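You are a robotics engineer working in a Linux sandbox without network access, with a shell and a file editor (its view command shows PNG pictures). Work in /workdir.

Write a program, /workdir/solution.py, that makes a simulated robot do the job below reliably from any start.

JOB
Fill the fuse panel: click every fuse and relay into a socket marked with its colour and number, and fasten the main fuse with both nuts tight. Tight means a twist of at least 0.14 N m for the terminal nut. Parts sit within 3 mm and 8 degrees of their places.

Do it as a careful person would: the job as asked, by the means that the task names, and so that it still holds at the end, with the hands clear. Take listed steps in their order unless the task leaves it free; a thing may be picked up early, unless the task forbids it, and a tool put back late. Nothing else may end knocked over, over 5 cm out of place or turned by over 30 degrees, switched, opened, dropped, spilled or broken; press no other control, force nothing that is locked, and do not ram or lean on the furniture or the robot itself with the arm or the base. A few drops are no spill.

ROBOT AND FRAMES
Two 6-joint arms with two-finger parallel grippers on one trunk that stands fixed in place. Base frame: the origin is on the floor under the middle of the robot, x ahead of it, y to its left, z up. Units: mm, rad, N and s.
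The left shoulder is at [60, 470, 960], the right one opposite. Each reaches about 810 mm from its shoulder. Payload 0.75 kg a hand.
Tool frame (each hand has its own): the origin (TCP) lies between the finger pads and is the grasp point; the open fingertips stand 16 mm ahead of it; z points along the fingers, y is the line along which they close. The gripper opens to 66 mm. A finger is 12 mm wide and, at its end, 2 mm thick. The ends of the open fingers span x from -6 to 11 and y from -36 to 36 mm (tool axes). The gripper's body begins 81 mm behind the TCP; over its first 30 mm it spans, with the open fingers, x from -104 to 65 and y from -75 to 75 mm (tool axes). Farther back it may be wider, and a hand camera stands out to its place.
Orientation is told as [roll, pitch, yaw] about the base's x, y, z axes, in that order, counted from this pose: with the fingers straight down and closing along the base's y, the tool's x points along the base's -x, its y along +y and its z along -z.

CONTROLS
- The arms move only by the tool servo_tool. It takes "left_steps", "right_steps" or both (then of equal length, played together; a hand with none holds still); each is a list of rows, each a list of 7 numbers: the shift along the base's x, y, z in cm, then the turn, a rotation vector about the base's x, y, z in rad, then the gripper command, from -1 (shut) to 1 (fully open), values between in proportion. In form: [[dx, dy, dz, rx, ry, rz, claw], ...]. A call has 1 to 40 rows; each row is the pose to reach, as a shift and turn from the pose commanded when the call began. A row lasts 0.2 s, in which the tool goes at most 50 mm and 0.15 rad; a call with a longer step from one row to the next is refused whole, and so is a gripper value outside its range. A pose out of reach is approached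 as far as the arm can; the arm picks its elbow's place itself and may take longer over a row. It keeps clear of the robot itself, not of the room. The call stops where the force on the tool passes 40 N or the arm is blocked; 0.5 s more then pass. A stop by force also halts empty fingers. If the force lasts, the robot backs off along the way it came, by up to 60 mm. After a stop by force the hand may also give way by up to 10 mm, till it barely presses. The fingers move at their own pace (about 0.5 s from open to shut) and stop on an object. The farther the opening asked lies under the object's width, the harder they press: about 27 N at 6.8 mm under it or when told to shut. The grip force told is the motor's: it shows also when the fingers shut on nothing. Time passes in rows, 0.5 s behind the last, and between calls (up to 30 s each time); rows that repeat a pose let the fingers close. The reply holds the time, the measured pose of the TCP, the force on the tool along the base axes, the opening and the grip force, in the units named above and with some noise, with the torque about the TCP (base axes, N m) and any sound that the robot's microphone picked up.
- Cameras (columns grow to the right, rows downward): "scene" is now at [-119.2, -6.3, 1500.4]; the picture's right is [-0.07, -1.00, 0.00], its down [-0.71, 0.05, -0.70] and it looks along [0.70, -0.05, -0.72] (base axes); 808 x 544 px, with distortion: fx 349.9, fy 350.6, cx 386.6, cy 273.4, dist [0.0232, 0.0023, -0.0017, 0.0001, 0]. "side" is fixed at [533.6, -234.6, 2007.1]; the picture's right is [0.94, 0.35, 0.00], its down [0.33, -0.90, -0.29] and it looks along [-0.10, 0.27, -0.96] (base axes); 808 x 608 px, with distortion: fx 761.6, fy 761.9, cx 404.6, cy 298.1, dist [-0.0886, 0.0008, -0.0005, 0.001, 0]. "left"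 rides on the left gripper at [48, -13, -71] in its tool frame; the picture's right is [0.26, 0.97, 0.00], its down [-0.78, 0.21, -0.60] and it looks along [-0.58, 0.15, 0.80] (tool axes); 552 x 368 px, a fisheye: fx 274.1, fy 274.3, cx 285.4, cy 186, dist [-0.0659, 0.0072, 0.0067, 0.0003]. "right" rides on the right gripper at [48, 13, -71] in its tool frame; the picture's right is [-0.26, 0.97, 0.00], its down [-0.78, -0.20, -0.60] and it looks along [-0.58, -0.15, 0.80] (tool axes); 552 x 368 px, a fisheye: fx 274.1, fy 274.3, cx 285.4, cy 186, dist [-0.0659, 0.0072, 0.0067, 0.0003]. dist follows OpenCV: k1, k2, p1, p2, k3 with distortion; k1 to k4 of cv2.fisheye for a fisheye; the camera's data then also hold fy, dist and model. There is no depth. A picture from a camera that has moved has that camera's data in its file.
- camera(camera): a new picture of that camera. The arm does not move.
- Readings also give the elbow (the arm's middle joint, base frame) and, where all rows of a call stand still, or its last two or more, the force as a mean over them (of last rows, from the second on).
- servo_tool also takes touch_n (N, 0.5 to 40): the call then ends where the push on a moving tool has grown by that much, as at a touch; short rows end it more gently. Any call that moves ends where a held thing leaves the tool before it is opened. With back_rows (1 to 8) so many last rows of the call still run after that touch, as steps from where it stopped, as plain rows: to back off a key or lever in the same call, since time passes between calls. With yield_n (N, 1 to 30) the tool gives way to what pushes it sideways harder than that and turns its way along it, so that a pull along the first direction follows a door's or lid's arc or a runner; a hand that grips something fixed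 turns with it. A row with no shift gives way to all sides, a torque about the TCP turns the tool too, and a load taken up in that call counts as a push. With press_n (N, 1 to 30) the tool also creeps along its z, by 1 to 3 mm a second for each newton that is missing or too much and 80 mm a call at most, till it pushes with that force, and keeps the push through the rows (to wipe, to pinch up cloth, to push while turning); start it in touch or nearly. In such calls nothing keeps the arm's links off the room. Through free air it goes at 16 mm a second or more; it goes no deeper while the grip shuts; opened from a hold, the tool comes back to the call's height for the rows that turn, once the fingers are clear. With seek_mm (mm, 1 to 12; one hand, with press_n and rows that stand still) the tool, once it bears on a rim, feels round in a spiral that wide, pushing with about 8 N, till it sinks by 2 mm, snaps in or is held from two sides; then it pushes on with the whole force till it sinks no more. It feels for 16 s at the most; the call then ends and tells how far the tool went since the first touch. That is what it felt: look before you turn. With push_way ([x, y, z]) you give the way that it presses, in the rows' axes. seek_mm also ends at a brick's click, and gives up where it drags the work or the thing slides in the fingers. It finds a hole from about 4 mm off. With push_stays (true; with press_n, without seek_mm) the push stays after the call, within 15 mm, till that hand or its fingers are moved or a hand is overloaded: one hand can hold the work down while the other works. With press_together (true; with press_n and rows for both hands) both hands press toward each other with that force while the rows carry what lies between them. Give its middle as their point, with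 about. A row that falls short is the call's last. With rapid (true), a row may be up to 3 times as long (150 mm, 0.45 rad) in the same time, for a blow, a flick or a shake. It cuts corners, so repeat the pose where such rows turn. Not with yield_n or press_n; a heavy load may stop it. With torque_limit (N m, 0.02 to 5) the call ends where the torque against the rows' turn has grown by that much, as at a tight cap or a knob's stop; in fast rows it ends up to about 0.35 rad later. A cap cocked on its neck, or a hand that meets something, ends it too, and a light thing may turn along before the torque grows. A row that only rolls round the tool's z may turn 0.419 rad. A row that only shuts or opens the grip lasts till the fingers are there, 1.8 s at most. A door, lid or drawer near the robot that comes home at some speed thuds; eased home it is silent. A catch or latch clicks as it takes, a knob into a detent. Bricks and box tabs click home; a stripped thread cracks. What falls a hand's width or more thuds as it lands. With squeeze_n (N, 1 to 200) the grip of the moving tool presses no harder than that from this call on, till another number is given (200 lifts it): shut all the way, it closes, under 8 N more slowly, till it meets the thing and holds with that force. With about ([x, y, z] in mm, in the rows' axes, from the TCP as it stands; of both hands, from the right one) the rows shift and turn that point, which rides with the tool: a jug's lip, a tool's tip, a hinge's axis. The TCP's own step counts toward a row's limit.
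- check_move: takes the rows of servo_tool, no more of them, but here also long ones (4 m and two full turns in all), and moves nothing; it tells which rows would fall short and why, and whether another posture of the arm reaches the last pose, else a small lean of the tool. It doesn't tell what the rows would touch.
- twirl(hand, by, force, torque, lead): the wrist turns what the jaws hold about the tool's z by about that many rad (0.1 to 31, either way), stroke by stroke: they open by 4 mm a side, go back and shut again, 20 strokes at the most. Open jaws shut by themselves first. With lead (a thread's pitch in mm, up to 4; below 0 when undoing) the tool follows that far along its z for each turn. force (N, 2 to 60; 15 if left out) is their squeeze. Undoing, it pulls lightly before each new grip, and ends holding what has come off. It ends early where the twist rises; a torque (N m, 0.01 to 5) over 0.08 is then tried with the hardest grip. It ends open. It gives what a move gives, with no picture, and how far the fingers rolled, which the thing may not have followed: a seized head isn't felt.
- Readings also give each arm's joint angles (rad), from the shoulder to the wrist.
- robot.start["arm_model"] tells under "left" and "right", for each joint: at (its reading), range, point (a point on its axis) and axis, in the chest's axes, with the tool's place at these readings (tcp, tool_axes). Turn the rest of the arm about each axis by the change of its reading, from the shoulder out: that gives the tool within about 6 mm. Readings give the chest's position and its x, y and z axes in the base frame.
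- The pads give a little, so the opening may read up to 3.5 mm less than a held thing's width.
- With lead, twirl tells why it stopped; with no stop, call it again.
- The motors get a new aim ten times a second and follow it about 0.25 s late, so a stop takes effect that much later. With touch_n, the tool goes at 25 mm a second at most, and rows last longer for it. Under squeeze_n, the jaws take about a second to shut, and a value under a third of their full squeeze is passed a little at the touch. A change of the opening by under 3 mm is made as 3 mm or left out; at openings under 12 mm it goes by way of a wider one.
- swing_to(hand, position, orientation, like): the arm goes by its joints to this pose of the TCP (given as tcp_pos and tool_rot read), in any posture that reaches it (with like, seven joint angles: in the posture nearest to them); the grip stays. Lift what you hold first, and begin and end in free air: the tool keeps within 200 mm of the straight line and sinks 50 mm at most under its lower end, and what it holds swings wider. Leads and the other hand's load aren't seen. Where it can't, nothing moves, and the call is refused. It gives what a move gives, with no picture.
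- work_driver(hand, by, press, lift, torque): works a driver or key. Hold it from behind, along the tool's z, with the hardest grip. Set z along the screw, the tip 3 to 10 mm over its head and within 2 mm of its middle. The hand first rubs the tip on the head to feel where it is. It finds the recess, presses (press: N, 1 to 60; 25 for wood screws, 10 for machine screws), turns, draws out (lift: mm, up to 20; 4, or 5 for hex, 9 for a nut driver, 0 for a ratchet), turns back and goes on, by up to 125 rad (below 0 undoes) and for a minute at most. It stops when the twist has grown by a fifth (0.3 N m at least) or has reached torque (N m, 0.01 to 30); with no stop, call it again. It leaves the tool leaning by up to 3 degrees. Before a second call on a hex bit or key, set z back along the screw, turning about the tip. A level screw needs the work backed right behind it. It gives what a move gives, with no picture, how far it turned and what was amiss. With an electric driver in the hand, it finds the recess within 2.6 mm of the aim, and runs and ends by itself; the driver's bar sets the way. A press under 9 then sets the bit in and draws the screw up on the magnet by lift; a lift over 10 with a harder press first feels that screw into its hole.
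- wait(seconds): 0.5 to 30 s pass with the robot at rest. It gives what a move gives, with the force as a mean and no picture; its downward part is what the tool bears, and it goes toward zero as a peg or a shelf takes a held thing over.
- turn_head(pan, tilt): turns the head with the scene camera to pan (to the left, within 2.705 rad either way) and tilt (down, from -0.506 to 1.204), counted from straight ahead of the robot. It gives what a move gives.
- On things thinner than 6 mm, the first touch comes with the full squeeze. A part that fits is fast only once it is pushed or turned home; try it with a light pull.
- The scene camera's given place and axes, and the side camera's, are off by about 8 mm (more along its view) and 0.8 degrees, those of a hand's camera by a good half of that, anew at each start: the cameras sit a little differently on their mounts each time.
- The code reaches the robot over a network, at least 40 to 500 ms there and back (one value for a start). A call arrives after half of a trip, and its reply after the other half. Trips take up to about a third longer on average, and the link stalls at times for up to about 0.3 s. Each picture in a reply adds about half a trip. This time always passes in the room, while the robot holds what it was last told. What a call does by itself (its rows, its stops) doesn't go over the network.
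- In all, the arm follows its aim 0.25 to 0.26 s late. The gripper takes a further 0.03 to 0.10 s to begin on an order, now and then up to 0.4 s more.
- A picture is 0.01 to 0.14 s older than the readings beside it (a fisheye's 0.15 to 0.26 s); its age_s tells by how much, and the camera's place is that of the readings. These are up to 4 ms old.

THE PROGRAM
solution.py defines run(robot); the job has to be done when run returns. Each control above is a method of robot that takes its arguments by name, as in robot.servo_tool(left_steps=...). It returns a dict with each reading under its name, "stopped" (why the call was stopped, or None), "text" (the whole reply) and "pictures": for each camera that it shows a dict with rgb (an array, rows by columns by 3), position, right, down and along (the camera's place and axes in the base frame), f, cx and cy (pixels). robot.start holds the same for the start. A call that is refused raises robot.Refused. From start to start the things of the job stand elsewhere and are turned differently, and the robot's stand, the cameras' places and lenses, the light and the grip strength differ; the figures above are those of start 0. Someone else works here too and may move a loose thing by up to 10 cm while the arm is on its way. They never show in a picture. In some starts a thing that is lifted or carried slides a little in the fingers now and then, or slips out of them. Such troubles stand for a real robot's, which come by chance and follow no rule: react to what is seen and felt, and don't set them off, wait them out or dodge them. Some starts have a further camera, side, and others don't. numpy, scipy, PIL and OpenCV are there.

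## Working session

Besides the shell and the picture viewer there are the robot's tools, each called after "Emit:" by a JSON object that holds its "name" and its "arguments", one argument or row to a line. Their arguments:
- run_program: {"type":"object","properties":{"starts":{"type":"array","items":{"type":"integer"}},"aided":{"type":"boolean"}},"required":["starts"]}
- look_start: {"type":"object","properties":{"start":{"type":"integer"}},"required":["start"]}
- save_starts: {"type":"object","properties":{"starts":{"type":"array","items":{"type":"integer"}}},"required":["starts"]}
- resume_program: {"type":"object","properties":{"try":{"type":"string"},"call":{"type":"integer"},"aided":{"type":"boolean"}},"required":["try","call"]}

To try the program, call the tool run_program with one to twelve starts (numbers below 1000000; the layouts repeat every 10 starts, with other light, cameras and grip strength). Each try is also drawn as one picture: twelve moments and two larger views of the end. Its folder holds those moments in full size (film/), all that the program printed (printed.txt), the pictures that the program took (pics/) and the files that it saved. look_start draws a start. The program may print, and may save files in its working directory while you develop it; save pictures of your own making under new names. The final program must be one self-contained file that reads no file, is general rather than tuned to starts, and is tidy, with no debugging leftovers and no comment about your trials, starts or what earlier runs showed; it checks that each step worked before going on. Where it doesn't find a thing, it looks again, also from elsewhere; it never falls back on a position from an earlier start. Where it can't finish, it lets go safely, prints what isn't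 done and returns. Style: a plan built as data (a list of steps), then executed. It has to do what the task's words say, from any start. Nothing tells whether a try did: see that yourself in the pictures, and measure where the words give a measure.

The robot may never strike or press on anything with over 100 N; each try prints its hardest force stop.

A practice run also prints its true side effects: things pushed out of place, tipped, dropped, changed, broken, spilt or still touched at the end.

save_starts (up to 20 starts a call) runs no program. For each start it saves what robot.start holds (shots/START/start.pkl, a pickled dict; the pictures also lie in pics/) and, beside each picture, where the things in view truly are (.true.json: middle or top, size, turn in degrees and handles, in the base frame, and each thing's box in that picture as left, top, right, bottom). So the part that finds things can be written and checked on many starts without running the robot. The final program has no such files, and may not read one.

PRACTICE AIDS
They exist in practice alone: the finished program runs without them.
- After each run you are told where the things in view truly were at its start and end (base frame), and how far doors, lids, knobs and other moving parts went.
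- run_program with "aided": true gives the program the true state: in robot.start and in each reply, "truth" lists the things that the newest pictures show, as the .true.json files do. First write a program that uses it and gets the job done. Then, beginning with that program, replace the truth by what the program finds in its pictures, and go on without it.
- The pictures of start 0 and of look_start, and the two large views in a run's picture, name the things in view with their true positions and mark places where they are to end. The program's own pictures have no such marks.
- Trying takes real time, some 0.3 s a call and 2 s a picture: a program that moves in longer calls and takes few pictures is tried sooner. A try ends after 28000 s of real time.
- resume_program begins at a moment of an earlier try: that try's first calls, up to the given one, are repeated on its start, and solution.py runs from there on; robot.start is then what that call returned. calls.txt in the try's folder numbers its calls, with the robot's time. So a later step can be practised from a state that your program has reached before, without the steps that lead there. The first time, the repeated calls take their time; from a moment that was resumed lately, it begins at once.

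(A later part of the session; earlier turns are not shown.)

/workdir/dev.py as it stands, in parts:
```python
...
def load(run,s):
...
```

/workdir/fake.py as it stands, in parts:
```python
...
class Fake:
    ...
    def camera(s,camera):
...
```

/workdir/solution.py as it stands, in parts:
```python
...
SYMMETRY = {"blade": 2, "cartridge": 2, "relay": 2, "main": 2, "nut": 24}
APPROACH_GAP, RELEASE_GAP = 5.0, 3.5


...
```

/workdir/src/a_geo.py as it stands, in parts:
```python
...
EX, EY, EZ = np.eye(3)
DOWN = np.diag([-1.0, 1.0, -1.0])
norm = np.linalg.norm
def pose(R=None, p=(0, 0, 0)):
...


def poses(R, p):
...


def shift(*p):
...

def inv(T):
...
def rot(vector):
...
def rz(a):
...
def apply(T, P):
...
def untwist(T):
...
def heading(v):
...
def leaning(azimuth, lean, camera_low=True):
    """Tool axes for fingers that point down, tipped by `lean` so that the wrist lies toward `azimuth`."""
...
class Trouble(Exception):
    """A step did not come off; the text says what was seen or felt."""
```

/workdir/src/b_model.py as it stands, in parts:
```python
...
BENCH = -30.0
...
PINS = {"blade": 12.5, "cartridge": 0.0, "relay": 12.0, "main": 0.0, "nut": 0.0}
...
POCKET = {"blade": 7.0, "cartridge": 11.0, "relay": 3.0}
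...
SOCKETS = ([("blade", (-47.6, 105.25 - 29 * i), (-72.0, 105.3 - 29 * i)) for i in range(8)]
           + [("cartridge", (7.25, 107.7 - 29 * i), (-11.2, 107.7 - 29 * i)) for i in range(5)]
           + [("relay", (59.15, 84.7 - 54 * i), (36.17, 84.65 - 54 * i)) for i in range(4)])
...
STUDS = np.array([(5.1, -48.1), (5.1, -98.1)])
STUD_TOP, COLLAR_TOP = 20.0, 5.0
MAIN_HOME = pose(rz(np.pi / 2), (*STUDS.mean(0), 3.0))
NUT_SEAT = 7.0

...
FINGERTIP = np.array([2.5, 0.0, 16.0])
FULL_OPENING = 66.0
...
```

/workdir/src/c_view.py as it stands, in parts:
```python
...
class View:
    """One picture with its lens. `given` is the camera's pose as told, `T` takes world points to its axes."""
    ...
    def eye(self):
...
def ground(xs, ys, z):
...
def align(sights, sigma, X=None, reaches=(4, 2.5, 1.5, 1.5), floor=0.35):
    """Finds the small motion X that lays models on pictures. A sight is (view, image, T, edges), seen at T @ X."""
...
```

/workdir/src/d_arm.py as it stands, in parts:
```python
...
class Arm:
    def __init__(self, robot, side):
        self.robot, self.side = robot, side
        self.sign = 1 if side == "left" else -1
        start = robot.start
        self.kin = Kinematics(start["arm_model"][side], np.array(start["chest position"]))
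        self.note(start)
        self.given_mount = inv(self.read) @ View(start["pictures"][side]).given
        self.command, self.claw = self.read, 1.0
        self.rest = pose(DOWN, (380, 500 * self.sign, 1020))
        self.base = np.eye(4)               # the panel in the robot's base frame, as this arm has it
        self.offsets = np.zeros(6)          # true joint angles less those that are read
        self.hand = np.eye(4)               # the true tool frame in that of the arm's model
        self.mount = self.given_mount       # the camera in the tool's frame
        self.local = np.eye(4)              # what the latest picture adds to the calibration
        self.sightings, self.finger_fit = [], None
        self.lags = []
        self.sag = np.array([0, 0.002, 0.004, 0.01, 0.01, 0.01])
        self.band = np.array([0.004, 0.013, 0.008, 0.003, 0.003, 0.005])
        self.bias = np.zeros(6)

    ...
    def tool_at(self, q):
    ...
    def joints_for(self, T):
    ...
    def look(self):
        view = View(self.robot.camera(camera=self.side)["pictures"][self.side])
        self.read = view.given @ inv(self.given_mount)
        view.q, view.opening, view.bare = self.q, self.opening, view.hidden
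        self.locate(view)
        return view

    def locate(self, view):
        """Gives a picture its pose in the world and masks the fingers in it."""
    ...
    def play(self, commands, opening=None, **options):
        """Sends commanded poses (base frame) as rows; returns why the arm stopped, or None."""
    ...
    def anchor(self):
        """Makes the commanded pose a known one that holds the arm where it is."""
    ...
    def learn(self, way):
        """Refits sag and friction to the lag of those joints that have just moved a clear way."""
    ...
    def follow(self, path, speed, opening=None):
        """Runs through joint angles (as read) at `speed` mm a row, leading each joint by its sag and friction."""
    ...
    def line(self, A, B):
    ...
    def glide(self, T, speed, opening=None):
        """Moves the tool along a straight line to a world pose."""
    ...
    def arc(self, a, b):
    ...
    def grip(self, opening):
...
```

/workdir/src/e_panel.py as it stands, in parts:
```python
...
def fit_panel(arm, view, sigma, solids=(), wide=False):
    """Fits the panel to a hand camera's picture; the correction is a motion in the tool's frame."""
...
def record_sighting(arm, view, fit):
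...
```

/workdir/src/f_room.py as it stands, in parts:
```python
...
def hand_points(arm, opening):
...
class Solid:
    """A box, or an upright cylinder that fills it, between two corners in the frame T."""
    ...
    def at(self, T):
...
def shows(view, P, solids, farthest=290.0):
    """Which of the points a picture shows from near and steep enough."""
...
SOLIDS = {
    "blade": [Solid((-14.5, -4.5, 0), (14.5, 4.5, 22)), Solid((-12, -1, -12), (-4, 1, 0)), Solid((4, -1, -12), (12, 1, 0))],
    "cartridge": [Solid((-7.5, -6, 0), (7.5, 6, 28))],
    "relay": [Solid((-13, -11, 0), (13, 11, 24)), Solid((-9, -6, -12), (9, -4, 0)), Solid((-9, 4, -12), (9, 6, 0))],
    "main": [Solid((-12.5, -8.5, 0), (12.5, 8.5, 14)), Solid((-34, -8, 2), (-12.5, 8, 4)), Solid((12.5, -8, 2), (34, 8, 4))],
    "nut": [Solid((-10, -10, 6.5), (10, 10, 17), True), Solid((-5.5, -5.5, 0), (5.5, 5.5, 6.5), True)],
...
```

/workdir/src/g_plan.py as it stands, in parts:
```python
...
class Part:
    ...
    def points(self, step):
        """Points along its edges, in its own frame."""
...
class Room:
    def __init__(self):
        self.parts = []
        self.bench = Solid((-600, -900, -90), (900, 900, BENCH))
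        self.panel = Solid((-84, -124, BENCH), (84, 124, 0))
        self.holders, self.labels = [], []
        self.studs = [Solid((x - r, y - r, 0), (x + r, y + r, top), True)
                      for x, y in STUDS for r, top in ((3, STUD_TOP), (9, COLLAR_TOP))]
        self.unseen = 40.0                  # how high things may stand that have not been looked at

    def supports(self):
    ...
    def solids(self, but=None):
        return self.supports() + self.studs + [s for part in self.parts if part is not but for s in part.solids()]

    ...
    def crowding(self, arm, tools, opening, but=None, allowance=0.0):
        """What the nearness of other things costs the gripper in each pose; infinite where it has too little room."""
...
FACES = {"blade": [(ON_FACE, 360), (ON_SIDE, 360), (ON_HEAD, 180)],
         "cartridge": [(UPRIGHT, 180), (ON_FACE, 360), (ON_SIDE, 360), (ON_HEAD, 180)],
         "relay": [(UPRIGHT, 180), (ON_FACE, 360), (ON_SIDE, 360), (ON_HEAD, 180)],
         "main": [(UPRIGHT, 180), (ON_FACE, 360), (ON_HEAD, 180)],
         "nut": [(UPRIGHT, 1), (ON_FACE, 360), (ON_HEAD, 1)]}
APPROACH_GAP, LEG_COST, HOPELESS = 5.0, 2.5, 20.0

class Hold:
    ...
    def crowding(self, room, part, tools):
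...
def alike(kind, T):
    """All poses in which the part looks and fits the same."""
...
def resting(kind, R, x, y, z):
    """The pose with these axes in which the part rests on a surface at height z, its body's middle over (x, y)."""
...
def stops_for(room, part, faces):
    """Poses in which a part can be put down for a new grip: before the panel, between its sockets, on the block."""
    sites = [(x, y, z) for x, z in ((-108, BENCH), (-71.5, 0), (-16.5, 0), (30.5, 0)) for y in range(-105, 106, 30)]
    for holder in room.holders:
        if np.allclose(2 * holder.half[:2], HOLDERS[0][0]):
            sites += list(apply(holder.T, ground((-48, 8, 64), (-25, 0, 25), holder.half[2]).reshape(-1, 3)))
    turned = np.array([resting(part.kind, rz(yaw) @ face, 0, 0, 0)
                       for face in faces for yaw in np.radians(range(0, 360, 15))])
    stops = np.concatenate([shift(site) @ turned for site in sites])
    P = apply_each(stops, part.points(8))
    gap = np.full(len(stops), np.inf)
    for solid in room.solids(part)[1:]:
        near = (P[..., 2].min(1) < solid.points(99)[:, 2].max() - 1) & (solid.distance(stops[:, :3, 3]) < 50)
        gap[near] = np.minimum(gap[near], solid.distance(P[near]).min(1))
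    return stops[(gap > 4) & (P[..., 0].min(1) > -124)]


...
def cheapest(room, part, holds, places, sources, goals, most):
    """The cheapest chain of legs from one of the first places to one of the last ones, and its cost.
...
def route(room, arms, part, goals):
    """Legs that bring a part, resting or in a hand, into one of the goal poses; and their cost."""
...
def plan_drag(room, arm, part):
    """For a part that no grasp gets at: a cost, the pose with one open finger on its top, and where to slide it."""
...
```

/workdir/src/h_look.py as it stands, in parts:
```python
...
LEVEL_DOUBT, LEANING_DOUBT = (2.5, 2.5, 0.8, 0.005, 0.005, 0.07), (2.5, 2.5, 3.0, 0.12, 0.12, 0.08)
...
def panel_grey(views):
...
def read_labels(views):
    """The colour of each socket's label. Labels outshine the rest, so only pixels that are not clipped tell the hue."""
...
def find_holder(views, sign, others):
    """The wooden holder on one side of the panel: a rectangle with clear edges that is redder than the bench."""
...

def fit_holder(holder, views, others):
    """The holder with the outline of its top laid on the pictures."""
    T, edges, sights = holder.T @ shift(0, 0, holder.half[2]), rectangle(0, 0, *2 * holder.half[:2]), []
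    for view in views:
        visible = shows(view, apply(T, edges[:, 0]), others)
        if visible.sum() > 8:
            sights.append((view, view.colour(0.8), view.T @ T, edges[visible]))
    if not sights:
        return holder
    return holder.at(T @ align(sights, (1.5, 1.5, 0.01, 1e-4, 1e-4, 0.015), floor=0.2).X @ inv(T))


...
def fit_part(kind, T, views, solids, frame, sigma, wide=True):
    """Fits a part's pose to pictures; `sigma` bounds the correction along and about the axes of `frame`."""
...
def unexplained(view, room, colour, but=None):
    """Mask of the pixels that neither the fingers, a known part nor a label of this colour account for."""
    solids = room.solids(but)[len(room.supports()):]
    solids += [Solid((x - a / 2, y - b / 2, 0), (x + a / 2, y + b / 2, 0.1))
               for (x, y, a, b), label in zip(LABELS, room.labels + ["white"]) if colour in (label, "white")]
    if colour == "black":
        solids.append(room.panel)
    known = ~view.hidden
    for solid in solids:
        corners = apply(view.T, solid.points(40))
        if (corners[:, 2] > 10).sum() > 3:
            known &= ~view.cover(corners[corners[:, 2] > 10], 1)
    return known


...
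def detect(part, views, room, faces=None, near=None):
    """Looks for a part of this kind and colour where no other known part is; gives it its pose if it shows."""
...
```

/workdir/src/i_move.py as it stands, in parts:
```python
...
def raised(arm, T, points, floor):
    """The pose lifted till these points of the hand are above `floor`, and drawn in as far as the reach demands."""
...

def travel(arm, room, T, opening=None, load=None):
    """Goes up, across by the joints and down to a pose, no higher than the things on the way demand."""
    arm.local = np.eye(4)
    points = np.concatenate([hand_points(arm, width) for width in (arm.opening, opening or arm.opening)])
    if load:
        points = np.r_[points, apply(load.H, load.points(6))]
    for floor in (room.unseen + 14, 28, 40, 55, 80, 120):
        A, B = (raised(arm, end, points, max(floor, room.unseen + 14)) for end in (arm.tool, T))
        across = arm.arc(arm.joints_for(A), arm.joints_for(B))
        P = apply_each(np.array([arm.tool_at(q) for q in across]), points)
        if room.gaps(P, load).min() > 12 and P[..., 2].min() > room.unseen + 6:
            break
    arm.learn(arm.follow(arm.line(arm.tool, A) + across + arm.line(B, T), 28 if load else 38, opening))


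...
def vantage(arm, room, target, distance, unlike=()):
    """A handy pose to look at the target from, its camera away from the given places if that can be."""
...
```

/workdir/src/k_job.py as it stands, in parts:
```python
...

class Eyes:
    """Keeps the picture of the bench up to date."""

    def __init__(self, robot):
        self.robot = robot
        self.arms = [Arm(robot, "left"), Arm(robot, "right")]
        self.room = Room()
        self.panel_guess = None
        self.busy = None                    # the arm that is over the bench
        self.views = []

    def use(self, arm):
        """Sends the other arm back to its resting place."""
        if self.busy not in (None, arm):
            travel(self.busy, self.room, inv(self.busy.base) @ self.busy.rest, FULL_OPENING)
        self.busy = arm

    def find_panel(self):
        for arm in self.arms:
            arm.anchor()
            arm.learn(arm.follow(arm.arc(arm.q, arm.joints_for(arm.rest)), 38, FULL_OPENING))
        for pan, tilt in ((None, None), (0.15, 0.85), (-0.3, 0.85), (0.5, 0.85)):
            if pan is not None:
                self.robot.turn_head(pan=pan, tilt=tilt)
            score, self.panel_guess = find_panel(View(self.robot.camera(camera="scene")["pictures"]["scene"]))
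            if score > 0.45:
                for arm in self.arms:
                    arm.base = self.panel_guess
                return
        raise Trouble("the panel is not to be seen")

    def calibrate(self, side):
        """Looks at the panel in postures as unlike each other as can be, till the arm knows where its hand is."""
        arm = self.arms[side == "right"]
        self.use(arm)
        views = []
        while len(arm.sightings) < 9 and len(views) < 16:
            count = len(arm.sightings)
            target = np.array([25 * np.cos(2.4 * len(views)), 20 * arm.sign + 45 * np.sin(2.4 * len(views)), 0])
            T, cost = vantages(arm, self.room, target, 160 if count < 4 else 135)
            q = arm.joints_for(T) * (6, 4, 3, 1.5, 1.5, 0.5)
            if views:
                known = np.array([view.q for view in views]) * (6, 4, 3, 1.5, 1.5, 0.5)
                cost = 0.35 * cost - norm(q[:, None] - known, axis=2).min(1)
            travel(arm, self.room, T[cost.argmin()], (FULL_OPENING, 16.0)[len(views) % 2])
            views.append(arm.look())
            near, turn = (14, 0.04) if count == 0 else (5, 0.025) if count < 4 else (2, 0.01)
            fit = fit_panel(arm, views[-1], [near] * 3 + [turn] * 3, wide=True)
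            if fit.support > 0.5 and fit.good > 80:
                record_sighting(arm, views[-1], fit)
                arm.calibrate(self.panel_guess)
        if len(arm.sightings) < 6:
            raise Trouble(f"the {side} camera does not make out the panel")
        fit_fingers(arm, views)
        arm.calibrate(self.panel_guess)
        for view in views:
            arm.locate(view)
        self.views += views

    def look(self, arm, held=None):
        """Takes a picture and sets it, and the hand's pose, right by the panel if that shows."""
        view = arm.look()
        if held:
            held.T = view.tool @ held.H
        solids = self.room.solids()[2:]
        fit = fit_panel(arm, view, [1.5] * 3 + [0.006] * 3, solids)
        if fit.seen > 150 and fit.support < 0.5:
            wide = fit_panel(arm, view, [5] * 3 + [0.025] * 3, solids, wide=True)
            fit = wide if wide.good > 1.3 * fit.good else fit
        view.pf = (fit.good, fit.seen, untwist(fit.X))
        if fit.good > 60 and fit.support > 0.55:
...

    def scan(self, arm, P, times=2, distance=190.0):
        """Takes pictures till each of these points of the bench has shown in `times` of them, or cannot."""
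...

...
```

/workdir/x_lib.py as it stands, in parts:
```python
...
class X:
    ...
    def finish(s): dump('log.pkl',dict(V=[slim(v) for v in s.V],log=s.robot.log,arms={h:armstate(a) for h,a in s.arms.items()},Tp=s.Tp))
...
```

View /workdir/v/a.png

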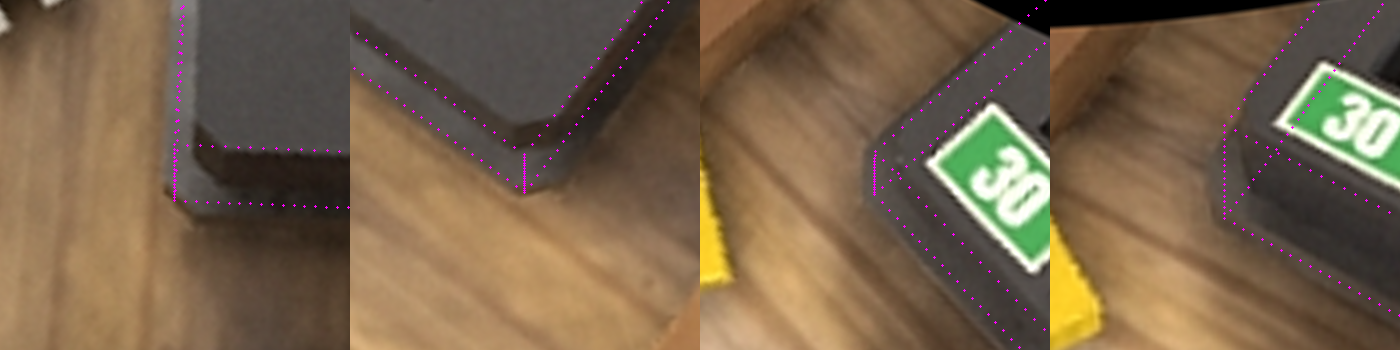

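```bash
cd /workdir && python - <<'E'
s=open('src/g_plan.py').read()
s=s.replace('''        self.panel = Solid((-84, -124, BENCH), (84, 124, 0))''','''        self.panel = Solid((-83, -124, BENCH), (83, 124, 0))
        self.skirt = Solid((-86, -127, BENCH), (86, 127, -20))''')
s=s.replace("return self.supports() + self.studs + [s for part in self.parts if part is not but for s in part.solids()]",
 "return self.supports() + [self.skirt] + self.studs + [s for part in self.parts if part is not but for s in part.solids()]")
s=s.replace("(-108, BENCH)","(-109, BENCH)")
open('src/g_plan.py','w').write(s)
s=open('src/h_look.py').read()
s=s.replace("    solids = room.solids(but)[len(room.supports()):]\n","    solids = room.solids(but)[len(room.supports()) + 1:]\n")
s=s.replace("solids.append(room.panel)","solids += [room.panel, room.skirt]")
s=s.replace('''    """The holder with the outline of its top laid on the pictures."""''','''    """The holder with the outline of its top laid on the pictures; None if they show that it is not there."""''')
s=s.replace('''    return holder.at(T @ align(sights, (1.5, 1.5, 0.01, 1e-4, 1e-4, 0.015), floor=0.2).X @ inv(T))''','''    fit = align(sights, (1.5, 1.5, 0.01, 1e-4, 1e-4, 0.015), floor=0.2)
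    holder_log.append((fit.good, fit.seen))
    return holder.at(T @ fit.X @ inv(T)) if fit.support > 0.3 else None''')
s=s.replace("def fit_holder(","holder_log = []\ndef fit_holder(")
open('src/h_look.py','w').write(s)
s=open('src/d_arm.py').read()
s=s.replace("        self.sightings, self.finger_fit = [], None\n","        self.sightings, self.finger_fit = [], None\n        self.neutral = None                 # the panel's grey in this hand's camera\n        self.load = None                    # the part in the hand\n")
s=s.replace("view.q, view.opening, view.bare = self.q, self.opening, view.hidden","view.q, view.opening, view.bare, view.neutral = self.q, self.opening, view.hidden, self.neutral")
open('src/d_arm.py','w').write(s)
s=open('src/i_move.py').read()
s=s.replace("def travel(arm, room, T, opening=None, load=None):","def travel(arm, room, T, opening=None):")
s=s.replace("    arm.local = np.eye(4)\n","    arm.local, load = np.eye(4), arm.load\n")
open('src/i_move.py','w').write(s)

s=open('src/k_job.py').read()
a=s.index('class Eyes'); b=s.index('    def calibrate(self, side)'); c=s.index('    def look(self'); d=s.index('    def scan(')
s=s[:a]+'''class Eyes:
    """Keeps the picture of the bench up to date."""

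    def __init__(self, robot):
        self.robot = robot
        self.arms = [Arm(robot, "left"), Arm(robot, "right")]
        self.room = Room()
        self.panel_guess = None             # the panel's pose as the scene camera has it
        self.busy = None                    # the arm that is over the bench
        self.views = []                     # the pictures of the latest search

    def withdraw(self, arm):
        travel(arm, self.room, inv(arm.base) @ arm.rest, None if arm.load else FULL_OPENING)

    def use(self, arm):
        """Sends the other arm back to its resting place."""
        if self.busy not in (None, arm):
            self.withdraw(self.busy)
        self.busy = arm

    def spot_panel(self):
        for pan, tilt in ((None, None), (0.15, 0.85), (-0.3, 0.85), (0.5, 0.85)):
            if pan is not None:
                self.robot.turn_head(pan=pan, tilt=tilt)
            score, T = find_panel(View(self.robot.camera(camera="scene")["pictures"]["scene"]))
            if score > 0.45:
                return T
        raise Trouble("the panel is not to be seen")

    def find_panel(self):
        for arm in self.arms:
            arm.anchor()
            arm.learn(arm.follow(arm.arc(arm.q, arm.joints_for(arm.rest)), 38, FULL_OPENING))
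        self.panel_guess = self.spot_panel()
        for arm in self.arms:
            arm.base = self.panel_guess

    def follow_panel(self, M):
        """Moves the world with the panel, whose pose has become M; what stands beside the panel stays behind."""
        B = pose(rz(heading(M[:3, 0])), M[:3, 3] * (1, 1, 0))
        self.panel_guess = self.panel_guess @ B
        for arm in self.arms:
            arm.base = arm.base @ B
        for view in self.views:
            view.T = view.T @ B
        self.room.holders = [holder.at(inv(B)) for holder in self.room.holders]
        for part in self.room.parts:
            if part.T is not None and self.room.height(part.middle) < -1:
                part.T = inv(B) @ part.T

    def recheck_panel(self, arm):
        """Looks at the panel from above; if it is not where it was, finds it again from afar."""
        for afar in (False, True):
            if afar:
                self.withdraw(arm)
                self.follow_panel(inv(self.panel_guess) @ self.spot_panel())
            travel(arm, self.room, vantage(arm, self.room, (0, 0, 0), 170)[0])
            if self.look(arm).placed:
                return
        raise Trouble("the panel is not to be made out")

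'''+s[b:c].replace('''        for view in views:
            arm.locate(view)
        self.views += views
''','''        for view in views:
            arm.locate(view)
        arm.neutral = panel_grey(views)
        for view in views:
            view.neutral = arm.neutral
        self.views += views
''')+'''    def read_labels(self):
        """Reads what belongs in each socket; that is also the list of the parts to look for."""
        self.room.labels, self.views = read_labels(self.views), []
        self.room.parts = [Part(kind, colour) for (kind, _, _), colour in zip(SOCKETS, self.room.labels)]
        self.room.parts += [Part("main", "black"), Part("nut", "brass"), Part("nut", "brass")]

    def look(self, arm):
        """Takes a picture and sets it, and the hand's pose, right by the panel if that shows."""
        view = arm.look()
        if arm.load:
            arm.load.T = view.tool @ arm.load.H
        solids = self.room.solids()[2:]
        fit = fit_panel(arm, view, [1.5] * 3 + [0.006] * 3, solids)
        if fit.seen > 100 and fit.support < 0.5:
            wide = fit_panel(arm, view, [6] * 3 + [0.03] * 3, solids, wide=True)
            fit = wide if wide.good > 1.3 * fit.good else fit
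        view.placed = fit.good > 60 and fit.support > 0.55
        view.pf = (fit.good, fit.seen, untwist(fit.X))
        if view.placed:
            tool, M = view.tool @ inv(fit.X), view.tool @ fit.X @ inv(view.tool)
            if self.room.unseen and len(arm.sightings) < 30:
                record_sighting(arm, view, fit)
                arm.calibrate(self.panel_guess)
            elif fit.good > 150 and norm(fit.X[:3, 3]) > 2.5:
                self.follow_panel(M)
            arm.local = arm.local @ inv(arm.tool_at(view.q)) @ tool
            arm.locate(view)
        return view

    def scan(self, arm, P, times=2, distance=190.0):
        """Takes pictures till each of these points of the bench has shown in `times` of them, or cannot."""
        eyes, counts = [], np.zeros(len(P))
        while (counts < times).any():
            wanting = P[counts < times]
            nearest = wanting[np.argmin(arm.sign * wanting[:, 1] + 0.3 * np.abs(wanting[:, 0]))]
            T, _ = vantage(arm, self.room, wanting[norm(wanting - nearest, axis=1) < 130].mean(0), distance, eyes)
            gained = np.zeros(len(P), bool)
            if T is not None:
                self.use(arm)
                travel(arm, self.room, T, FULL_OPENING)
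                self.views.append(self.look(arm))
                eyes.append(self.views[-1].eye)
                gained = shows(self.views[-1], P, self.room.supports()[1:])
            counts += gained
            counts[~gained & (norm(P - nearest, axis=1) < 45)] += 1

    def survey(self, middle=(0, 0), radius=np.inf, distance=190.0):
        """Looks over the bench round a place, each arm on its side, and takes stock of what lies there."""
        P = ground(np.arange(-135, 190, 20), np.arange(-450, 451, 20), 0).reshape(-1, 3)
        P[:, 2] = self.room.height(P) + 9
        P = P[norm(P[:, :2] - middle[:2], axis=1) < radius]
        self.views, split = [], 0 if radius > 200 else -1000 * np.sign(middle[1] + 40)
        for arm in sorted(self.arms, key=lambda arm: arm is not self.busy):
            self.scan(arm, P[arm.sign * (P[:, 1] - split) > 0], 2, distance)
        self.take_stock(self.views)

    def take_stock(self, views):
        room = self.room
        room.holders = [holder for holder in (fit_holder(old, views, [room.panel]) for old in room.holders) if holder]
        for sign in (1, -1):
            if not any(holder.T[1, 3] * sign > 0 for holder in room.holders):
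                room.holders += filter(None, [find_holder(views, sign, [room.panel])])
        loose = [part for part in room.parts if part.home is None and part.H is None]
        for part in loose:
            clear = [] if part.T is None else self.views_of(part, views)
            if clear and not self.track(part, clear):
                part.T = None
        for faces in (1, None):
            for part in sorted(loose, key=lambda part: list(SOLIDS).index(part.kind)):
                if part.T is None:
                    detect(part, views, room, faces)
        if len(room.holders) == 2:
            room.unseen = 0.0

    def views_of(self, part, views):
        """The three nearest pictures in which most of the part shows."""
        P, solids = apply(part.T, part.points(6)), self.room.solids(part)
        clear = [view for view in views if shows(view, P[P[:, 2] > part.middle[2]], solids).mean() > 0.7]
        return sorted(clear, key=lambda view: norm(view.eye - part.middle))[:3]

    def track(self, part, views, scale=1.0):
        """Refines the pose of a part that rests; False if the pictures do not bear it out."""
        doubt = np.multiply(LEVEL_DOUBT if part.level else LEANING_DOUBT, (scale, scale, 1.3, 1, 1, scale))
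        T, fit = fit_part(part.kind, part.T, views, self.room.solids(part), shift(part.middle), doubt)
        if fit.support > 0.5 and fit.good > 25:
            part.T = T
        return part.T is T

    def find(self, part, near):
        """Looks for a part that is not where it was thought to be, farther and farther round that place."""
        part.T = None
        for radius, distance in ((45, 130), (130, 170), (np.inf, 190), (np.inf, 150)):
            self.survey(near, radius, distance)
            if part.T is not None:
                return
        raise Trouble(f"the {part.name} is not to be found")


'''
open('src/k_job.py','w').write(s)
E
cat > src/l_hands.py <<'E'
# ----------------------------------------------------------------------------------------------
# The job: handling.
# ----------------------------------------------------------------------------------------------

def above(T, height):
    return shift(0, 0, height) @ T


def miss(arm, T):
    """Where the fingertips are, counted from where they are in the pose T."""
    return apply(arm.tool, FINGERTIP) - apply(T, FINGERTIP)


def apart(part, A, B):
    """The farthest that a corner of the part is moved from one pose to the other."""
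    return norm(apply(A, part.points(99)) - apply(B, part.points(99)), axis=1).max()


class Hands(Eyes):
    """Picks parts up, puts them down and takes them to their places."""

    def roomy_opening(self, arm, T, part, width, least):
        """The widest handy opening for which the fingers have room round the part."""
        for gap in (9, 7, 5):
            if np.isfinite(self.room.crowding(arm, T[None], width + 2 * gap + 4, part)[0]):
                return width + 2 * gap
        return width + 2 * least

    def sight(self, arm, part, scale):
        """Measures a resting part from where the hand is; False if it lies otherwise than was thought."""
        view, before = self.look(arm), part.T
        if self.track(part, [view], scale):
            return apart(part, before, part.T) < 5 * scale + 2
        if not detect(part, [view], self.room, near=part.middle):
            self.find(part, part.middle)
        return False

    def pick(self, part, leg):
        """Pinches the part and lifts it, unless a close look shows that the grasp has to be chosen anew."""
        arm, part.T = leg.arm, leg.source
        opening = self.roomy_opening(arm, part.T @ leg.G, part, leg.width, APPROACH_GAP)
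        self.use(arm)
        travel(arm, self.room, above(part.T @ leg.G, 30), min(FULL_OPENING, opening + 12))
        if not self.sight(arm, part, 1.0):
            return
        arm.glide(above(part.T @ leg.G, 14), 10, opening)
        if not self.sight(arm, part, 0.4):
            return
        arm.glide(part.T @ leg.G, 5)
        if miss(arm, part.T @ leg.G)[2] > 1.5:
            arm.glide(above(part.T @ leg.G, -1), 3)
        if norm(miss(arm, part.T @ leg.G)) > 4:
            raise Trouble(f"the fingers do not get down to the {part.name}")
        arm.grip(0)
        if abs(arm.opening + 1.2 - leg.width) > 3.5:
            felt = arm.opening
            arm.grip(opening)
            raise Trouble(f"the fingers closed to {felt:.0f} mm on the {part.name}")
        H = inv(arm.tool) @ part.T
        part.arm, part.width, arm.load = arm, leg.width, part
        part.H = shift(0, -apply(H @ leg.G, FINGERTIP)[1], 0) @ H
        arm.glide(above(arm.tool, 28), 6)
        self.gauge(part, 2.0)

    def gauge(self, part, scale):
        """Measures how a part sits in the hand; returns the picture."""
        arm = part.arm
        if arm.opening < part.width / 2:
            raise Trouble(f"the {part.name} has left the fingers")
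        view = self.look(arm)
        frame, solids = view.tool @ shift(FINGERTIP), self.room.solids(part)
        T, fit = fit_part(part.kind, view.tool @ part.H, [view], solids, frame, scale * np.array(HELD_DOUBT))
        if fit.support < 0.55:
            turns = [a * EY for a in (0, -0.3, 0.3, -0.6, 0.6, -0.9, 0.9)] + [a * part.H[:3, 2] for a in (-0.8, 0.8)]
            others = [fit_part(part.kind, frame @ pose(rot(turn)) @ shift(-FINGERTIP) @ part.H, [view], solids, frame,
                               (3, 0.6, 3, 0.04, 0.12, 0.05)) for turn in turns]
            other = max(others, key=lambda found: found[1].good)
            T, fit = other if other[1].good > 1.2 * fit.good else (T, fit)
        if fit.support > 0.4:
            part.T, part.H = T, inv(view.tool) @ T
        return view

    def hover(self, part, target, height):
        """Holds the part so high over a pose and measures it there; False if its grip no longer suits that pose."""
        arm = part.arm
        travel(arm, self.room, above(target @ inv(part.H), height + 12))
        arm.glide(above(target @ inv(part.H), height), 8)
        view = self.gauge(part, 1.0)
        if not view.placed and view.pf[1] > 150:
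            self.recheck_panel(arm)
            return False
        tool = target @ inv(part.H)
        return arm.slack(tool) > -6 and np.isfinite(self.room.crowding(arm, tool[None], part.width + 6, part, 2.5)[0])

    def release(self, part):
        arm, part.T = part.arm, part.arm.tool @ part.H
        arm.load = part.arm = part.H = None
        arm.grip(self.roomy_opening(arm, arm.tool, part, part.width, RELEASE_GAP))
        arm.glide(above(arm.tool, 28), 8)

    def put_down(self, part, target):
        arm = part.arm
        if self.hover(part, target, 10):
            arm.glide(above(target @ inv(part.H), -0.5), 4)
            if miss(arm, target @ inv(part.H))[2] > 1.5:
                arm.glide(above(target @ inv(part.H), -2), 3)
            if miss(arm, target @ inv(part.H))[2] > 4:
                raise Trouble(f"something is in the way under the {part.name}")
            self.release(part)
            part.T, part.level = shift((part.T - target)[:3, 3] * (1, 1, 0)) @ target, True

    def drag(self, part, desperate):
        """Slides a part that cannot be pinched where it lies, with one fingertip on its top."""
        arm = min(self.arms, key=lambda arm: norm(arm.shoulder - part.middle))
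        cost, tool, way = plan_drag(self.room, arm, part)
        if cost > (1000 if desperate else HOPELESS):
            raise OutOfReach(f"the fingers cannot get at the {part.name}")
        G = inv(part.T) @ tool
        self.use(arm)
        travel(arm, self.room, above(tool, 20), FULL_OPENING)
        if self.sight(arm, part, 1.0):
            tool = above(part.T @ G, -3.5)
            arm.glide(tool, 4)
            arm.follow(arm.line(tool, shift(way) @ tool), 6)
            part.T = shift(arm.tool[:3, 3] * (1, 1, 0) - tool[:3, 3] * (1, 1, 0)) @ part.T
            arm.glide(above(arm.tool, 22), 6)
            self.find(part, part.middle - way / 3)

    def back_off(self, part):
        """After a mishap: clears the hand, and looks for the part if it has been lost."""
        arm = self.busy
        arm.anchor()
        place = apply(arm.tool, FINGERTIP)
        lost = arm.load is not None and arm.opening < part.width / 2
        if lost:
            arm.load = part.arm = part.H = part.T = None
        arm.glide(raised(arm, above(arm.tool, 22), FINGERTIP[None], 15), 6)
        if lost:
            self.find(part, place)

    def bring(self, part, goals, finish, desperate):
        """Takes a part, leg by leg, till `finish` has left it in one of the goal poses."""
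        reason, drags = f"no way was found for the {part.name}", 0
        for _ in range(24):
            if part.T is None:
                self.find(part, (0, 0))
            try:
                legs, _ = route(self.room, self.arms, part, goals)
                if legs is None and part.H is None and drags < 4:
                    drags += 1
                    self.drag(part, desperate)
                elif legs is None:
                    break
                elif part.H is None:
                    self.pick(part, legs[0])
                elif not legs[0].last:
                    self.put_down(part, legs[0].target)
                elif finish(part, legs[0].target):
                    return
            except OutOfReach:
                raise
            except Trouble as trouble:
                reason = str(trouble)
                self.back_off(part)
        raise Trouble(reason)

    def empty_hands(self):
        """Puts whatever a hand holds down in a free place."""
        for arm in self.arms:
            for _ in range(3):
                part = arm.load
                if part:
                    stops = stops_for(self.room, part, [face for face, _ in FACES[part.kind]])
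                    legs, _ = cheapest(self.room, part, [part.hold], stops, 0, len(stops), 1)
                    try:
                        if legs:
                            self.put_down(part, legs[0].target)
                    except Trouble:
                        self.back_off(part)
            if arm.load:
                part, T = arm.load, arm.tool @ arm.load.H
                T = resting(part.kind, T[:3, :3], -109, np.clip(T[1, 3], -200, 200), BENCH + 1)
                travel(arm, self.room, raised(arm, T @ inv(part.H), hand_points(arm, part.width), 0))
                self.release(part)
                part.T = None


E
cat > src/m_job.py <<'E'
# ----------------------------------------------------------------------------------------------
# The job: fitting.
# ----------------------------------------------------------------------------------------------

def socket_pose(index):
    kind, middle, _ = SOCKETS[index]
    return shift(*middle, -POCKET[kind])


class Job(Hands):
    desperate = False                       # whether a part may be slid without knowing that it will help

    def fit_one(self, kind, colour, goal, finish):
        """Brings the handiest loose part of a kind and colour into a place."""
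        goals = alike(kind, goal)
        loose = [part for part in self.room.parts if (part.kind, part.colour) == (kind, colour) and part.home is None]
        if len(loose) > 1:
            loose.sort(key=lambda part: 2000 if part.T is None else min(1000, route(self.room, self.arms, part, goals)[1]))
        self.bring(loose[0], goals, finish, self.desperate)

    def press(self, part, goal, force, seek):
        """Feels for the way in and pushes; returns how high the part is left over its goal and whether it clicked."""
        arm = part.arm
        stopped = arm.play([arm.command] * 3, press_n=force, seek_mm=seek, push_way=[0, 0, -1])
        clicked = "snap" in str(arm.reply.get("heard", ""))
        arm.anchor()
        return (arm.tool @ part.H)[2, 3] - goal[2, 3], clicked

    def click_in(self, part, goal):
        arm, entry = part.arm, POCKET[part.kind] + PINS[part.kind]
        contact = POCKET[part.kind] if part.kind == "cartridge" else PINS[part.kind]
        if not self.hover(part, goal, entry + 5):
            return False
        arm.glide(above(goal @ inv(part.H), contact + 0.5), 4)
        for _ in range(3):
            height, clicked = self.press(part, goal, 20, 3)
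            if clicked and height < 3:
                self.release(part)
                part.T = part.home = goal
                return True
        arm.glide(above(goal @ inv(part.H), entry + 8), 5)
        return False

    def plug(self, index):
        self.fit_one(SOCKETS[index][0], self.room.labels[index], socket_pose(index), self.click_in)

    def lower_onto_studs(self, part, goal):
        """Lowers the main fuse or a nut over the studs and lets go once it has slid down them."""
        arm = part.arm
        contact = STUD_TOP - goal[2, 3] - (2 if part.kind == "main" else 0)
        if not self.hover(part, goal, contact + 7):
            return False
        arm.glide(above(goal @ inv(part.H), contact - 1), 4)
        for _ in range(2):
            height, _ = self.press(part, goal, 8 if part.kind == "main" else 5, 2.5)
            if height < 3:
                self.gauge(part, 1.5)
                if norm((part.T - goal)[:2, 3]) < 2.5 and (part.T - goal)[2, 3] < 3.5:
                    self.release(part)
                    part.T = part.home = goal
                    return True
        arm.glide(above(goal @ inv(part.H), contact + 10), 5)
        return False

    def mount(self):
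        self.fit_one("main", "black", MAIN_HOME, self.lower_onto_studs)

    def nut_on(self, stud):
        return next((part for part in self.room.parts if part.kind == "nut" and part.home is not None
                     and norm(part.home[:2, 3] - STUDS[stud]) < 5), None)

    def fasten(self, stud):
        """Puts a nut on a stud and turns it till it is down on the main fuse and the fingers slip on it."""
        if self.nut_on(stud) is None:
            self.fit_one("nut", "brass", shift(*STUDS[stud], NUT_START), self.lower_onto_studs)
        nut = self.nut_on(stud)
        arm, G, azimuths, opening = plan_strokes(self.room, self.arms, nut)

        def tools(angles, lift=0.0):
            return [shift(*STUDS[stud], nut.T[2, 3] + lift) @ pose(rz(angle)) @ G for angle in angles]

        self.use(arm)
        travel(arm, self.room, tools(azimuths, 15)[0], opening)
        self.look(arm)
        arm.glide(tools(azimuths)[0], 5)
        pitch, held = abs(azimuths[-1] - azimuths[0]) / (2 * np.pi), 0
        for stroke in range(int(2.2 * (NUT_START - NUT_SEAT) / pitch)):
            if stroke % 2 == 0:
                T, fit = fit_part("nut", nut.T, [self.look(arm)], self.room.solids(nut), nut.T, NUT_DOUBT)
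                if fit.support > 0.45:
                    nut.T = nut.home = shift(*STUDS[stud], T[2, 3])
            arm.grip(0)
            if abs(arm.opening - 19) > 3:
                raise Trouble(f"the fingers closed to {arm.opening:.0f} mm on the nut")
            arm.follow([arm.joints_for(T) for T in tools(azimuths, -0.5)], 26)
            twist_felt = np.dot(arm.reply[arm.side + "_moment"], arm.read[:3, 2]) / arm.read[2, 2]
            arm.grip(opening)
            held = held + 1 if nut.T[2, 3] < NUT_SEAT + 1 and twist_felt > TIGHT else max(0, held - 1)
            if held == 3:
                arm.glide(above(arm.tool, 25), 8)
                return
            arm.follow([arm.joints_for(T) for T in tools(azimuths[::-1])], 26)
        raise Trouble("the nut does not come tight")

    def clear_away(self):
        self.empty_hands()
        if self.busy:
            self.withdraw(self.busy)
        self.busy = None


# Stages of the job. The steps of a stage are tried in turn; those that fail are tried again after the others.
PLAN = [
    [("find the panel", Job.find_panel)],
    [(f"calibrate the {side} arm", Job.calibrate, side) for side in ("left", "right")],
    [("read the labels", Job.read_labels)],
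    [("find the parts", Job.survey)],
    [(f"click a {SOCKETS[index][0]} into socket {index + 1}", Job.plug, index)
     for index in (*range(7, -1, -1), *range(16, 12, -1), *range(12, 7, -1))],
    [("put the main fuse on its studs", Job.mount)],
    [(f"fasten nut {stud + 1}", Job.fasten, stud) for stud in (0, 1)],
    [("clear the hands away", Job.clear_away)],
]


def attempt(job, step):
    """Runs one step; returns None if it worked, else what went wrong, with the hands empty."""
    _, action, *arguments = step
    try:
        action(job, *arguments)
        return None
    except (Trouble, job.robot.Refused) as trouble:
        try:
            job.empty_hands()
        except (Trouble, job.robot.Refused):
            pass
        return str(trouble)


def run(robot):
    job = Job(robot)
    for stage in PLAN:
        undone = dict.fromkeys(stage)
        for turn in range(3):
            job.desperate = turn > 0
            undone = {step: reason for step in undone if (reason := attempt(job, step))}
        for step, reason in undone.items():
            print(f"Not done: {step[0]} ({reason}).")
E
python - <<'E'
s=open('/workdir/src/g_plan.py').read()
s=s.replace("APPROACH_GAP, LEG_COST, HOPELESS = 5.0, 2.5, 20.0","APPROACH_GAP, RELEASE_GAP = 5.0, 3.5\nLEG_COST, HOPELESS = 2.5, 20.0")
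s+='''def plan_strokes(room, arms, nut):
    """How to turn a nut on its stud: the arm, the grasp, the azimuths of one clockwise stroke, and the opening."""
    best = (np.inf,)
    angles, down = np.arange(1.2, -1.21, -0.1), shift(*nut.T[:2, 3], NUT_SEAT)
    for arm, lean, low, opening in itertools.product(arms, np.arange(0.4, 0.9, 0.07), (True, False), (31, 28)):
        R, azimuths = leaning(0, lean, low), angles + heading(arm.shoulder - down[:3, 3])
        G = pose(R, (0, 0, 11.5) - R @ (FINGERTIP - 2 * EZ))
        tools = np.array([down @ pose(rz(azimuth)) @ G for azimuth in azimuths])
        slack = arm.slack(tools)
        cost = np.where(slack > 3, np.exp(-np.abs(slack) / 12), np.inf) + room.crowding(arm, tools, opening, nut)
        for count in range(7, 17):
            worst = np.lib.stride_tricks.sliding_window_view(cost, count).max(1)
            total = worst.min() + 60 / count + 2 * lean + 0.5 * (opening < 31)
            best = min(best, (total, arm, G, azimuths[worst.argmin():][:count], opening), key=first)
    if np.isinf(best[0]):
        raise Trouble("there is no room to turn the nut")
    return best[1:]


'''
open('/workdir/src/g_plan.py','w').write(s)
s=open('/workdir/src/b_model.py').read()
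s=s.replace("NUT_SEAT = 7.0","NUT_START, NUT_SEAT = 12.8, 7.0             # height of a nut where its thread takes, and where it is down\nTIGHT = 0.15                                # N m")
open('/workdir/src/b_model.py','w').write(s)
s=open('/workdir/src/h_look.py').read()
s=s.replace("TRIM =","HELD_DOUBT, NUT_DOUBT = (0.7, 0.3, 0.7, 0.01, 0.03, 0.018), (0.7, 0.7, 1.2, 0.02, 0.02, 0.001)\nTRIM =")
open('/workdir/src/h_look.py','w').write(s)
s=open('/workdir/src/a_geo.py').read()
s=s.replace('''what was seen or felt."""
''','''what was seen or felt."""


class OutOfReach(Trouble):
    """A part cannot be got at as things stand."""
''')
open('/workdir/src/a_geo.py','w').write(s)
E
cat >> t27.py <<'E'
    for n in [p for p in room.parts if p.kind=='nut']:
        a,G,az,op=plan_strokes(room,arms,n); print('  nut',n.T[1,3],a.side,round(np.arccos(-G[2,2]),2),'h' if G[2,0]>0 else 'l',len(az),op)
E
python t27.py 3 0 4; python - <<'E'
import pickle
D=pickle.load(open('/workdir/runs/010_start8/log.pkl','rb'))
from dev import *
o=[]
for l in D['log']:
    if l['name']=='servo_tool' and len(l['args'].get('right_steps',[]))>5 and l['r']['right_opening']<22:
        r=l['r']; R=Rotation.from_euler('xyz',r['right_tool_rot']).as_matrix()@DOWN; o.append(round(np.dot(r['right_moment'],R[:,2])/R[2,2],2))
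print(np.array(o))
E
```

```text
3 23 s; 1:inf NONE; drag [126.  71. -25.] 7.5 [-6. 60.  0.] lean47 sl1 2s; 15 L29 36h 36h @-46,229 > L29 45l 45h; 15:16 R22 33h 33h @-109,15 > L34 48l 48l; m:12 L25 24h 24h @-109,-15 > R25 42h 42h
  nut -48.1 left 0.82 l 9 31
  nut -98.1 right 0.75 l 12 31
0 50 s; 5:inf NONE; drag [145.  39. -25.] 54.7 [-25.  43.   0.] lean40 sl12 3s; inf NONE; drag [120.  82. -25.] 53.4 [-10.  -2.   0.] lean29 sl29 3s; inf NONE; drag [110.  80. -25.] 53.5 [-5. -9.  0.] lean24 sl21 4s; inf NONE; 1:inf NONE; drag [113. 116. -25.] 1.3 [20. 35.  0.] lean29 sl35 3s; 10 L29 20h 21h @11,229 > L29 39h 51l; 16:11 R34 35h 36h
  nut -98.1 right 0.75 l 13 31
  nut -48.1 left 0.68 l 11 31
4 13 s; 
  nut -98.1 left 0.4 l 11 31
  nut -48.1 left 0.4 l 13 31
[-0.07  0.08 -0.01  0.08  0.12  0.03  0.01  0.05  0.07  0.01  0.06  0.05  0.11  0.03  0.11 -0.03  0.07 -0.02  0.03  0.05  0.   -0.01  0.01 -0.01  0.36  0.23]
```

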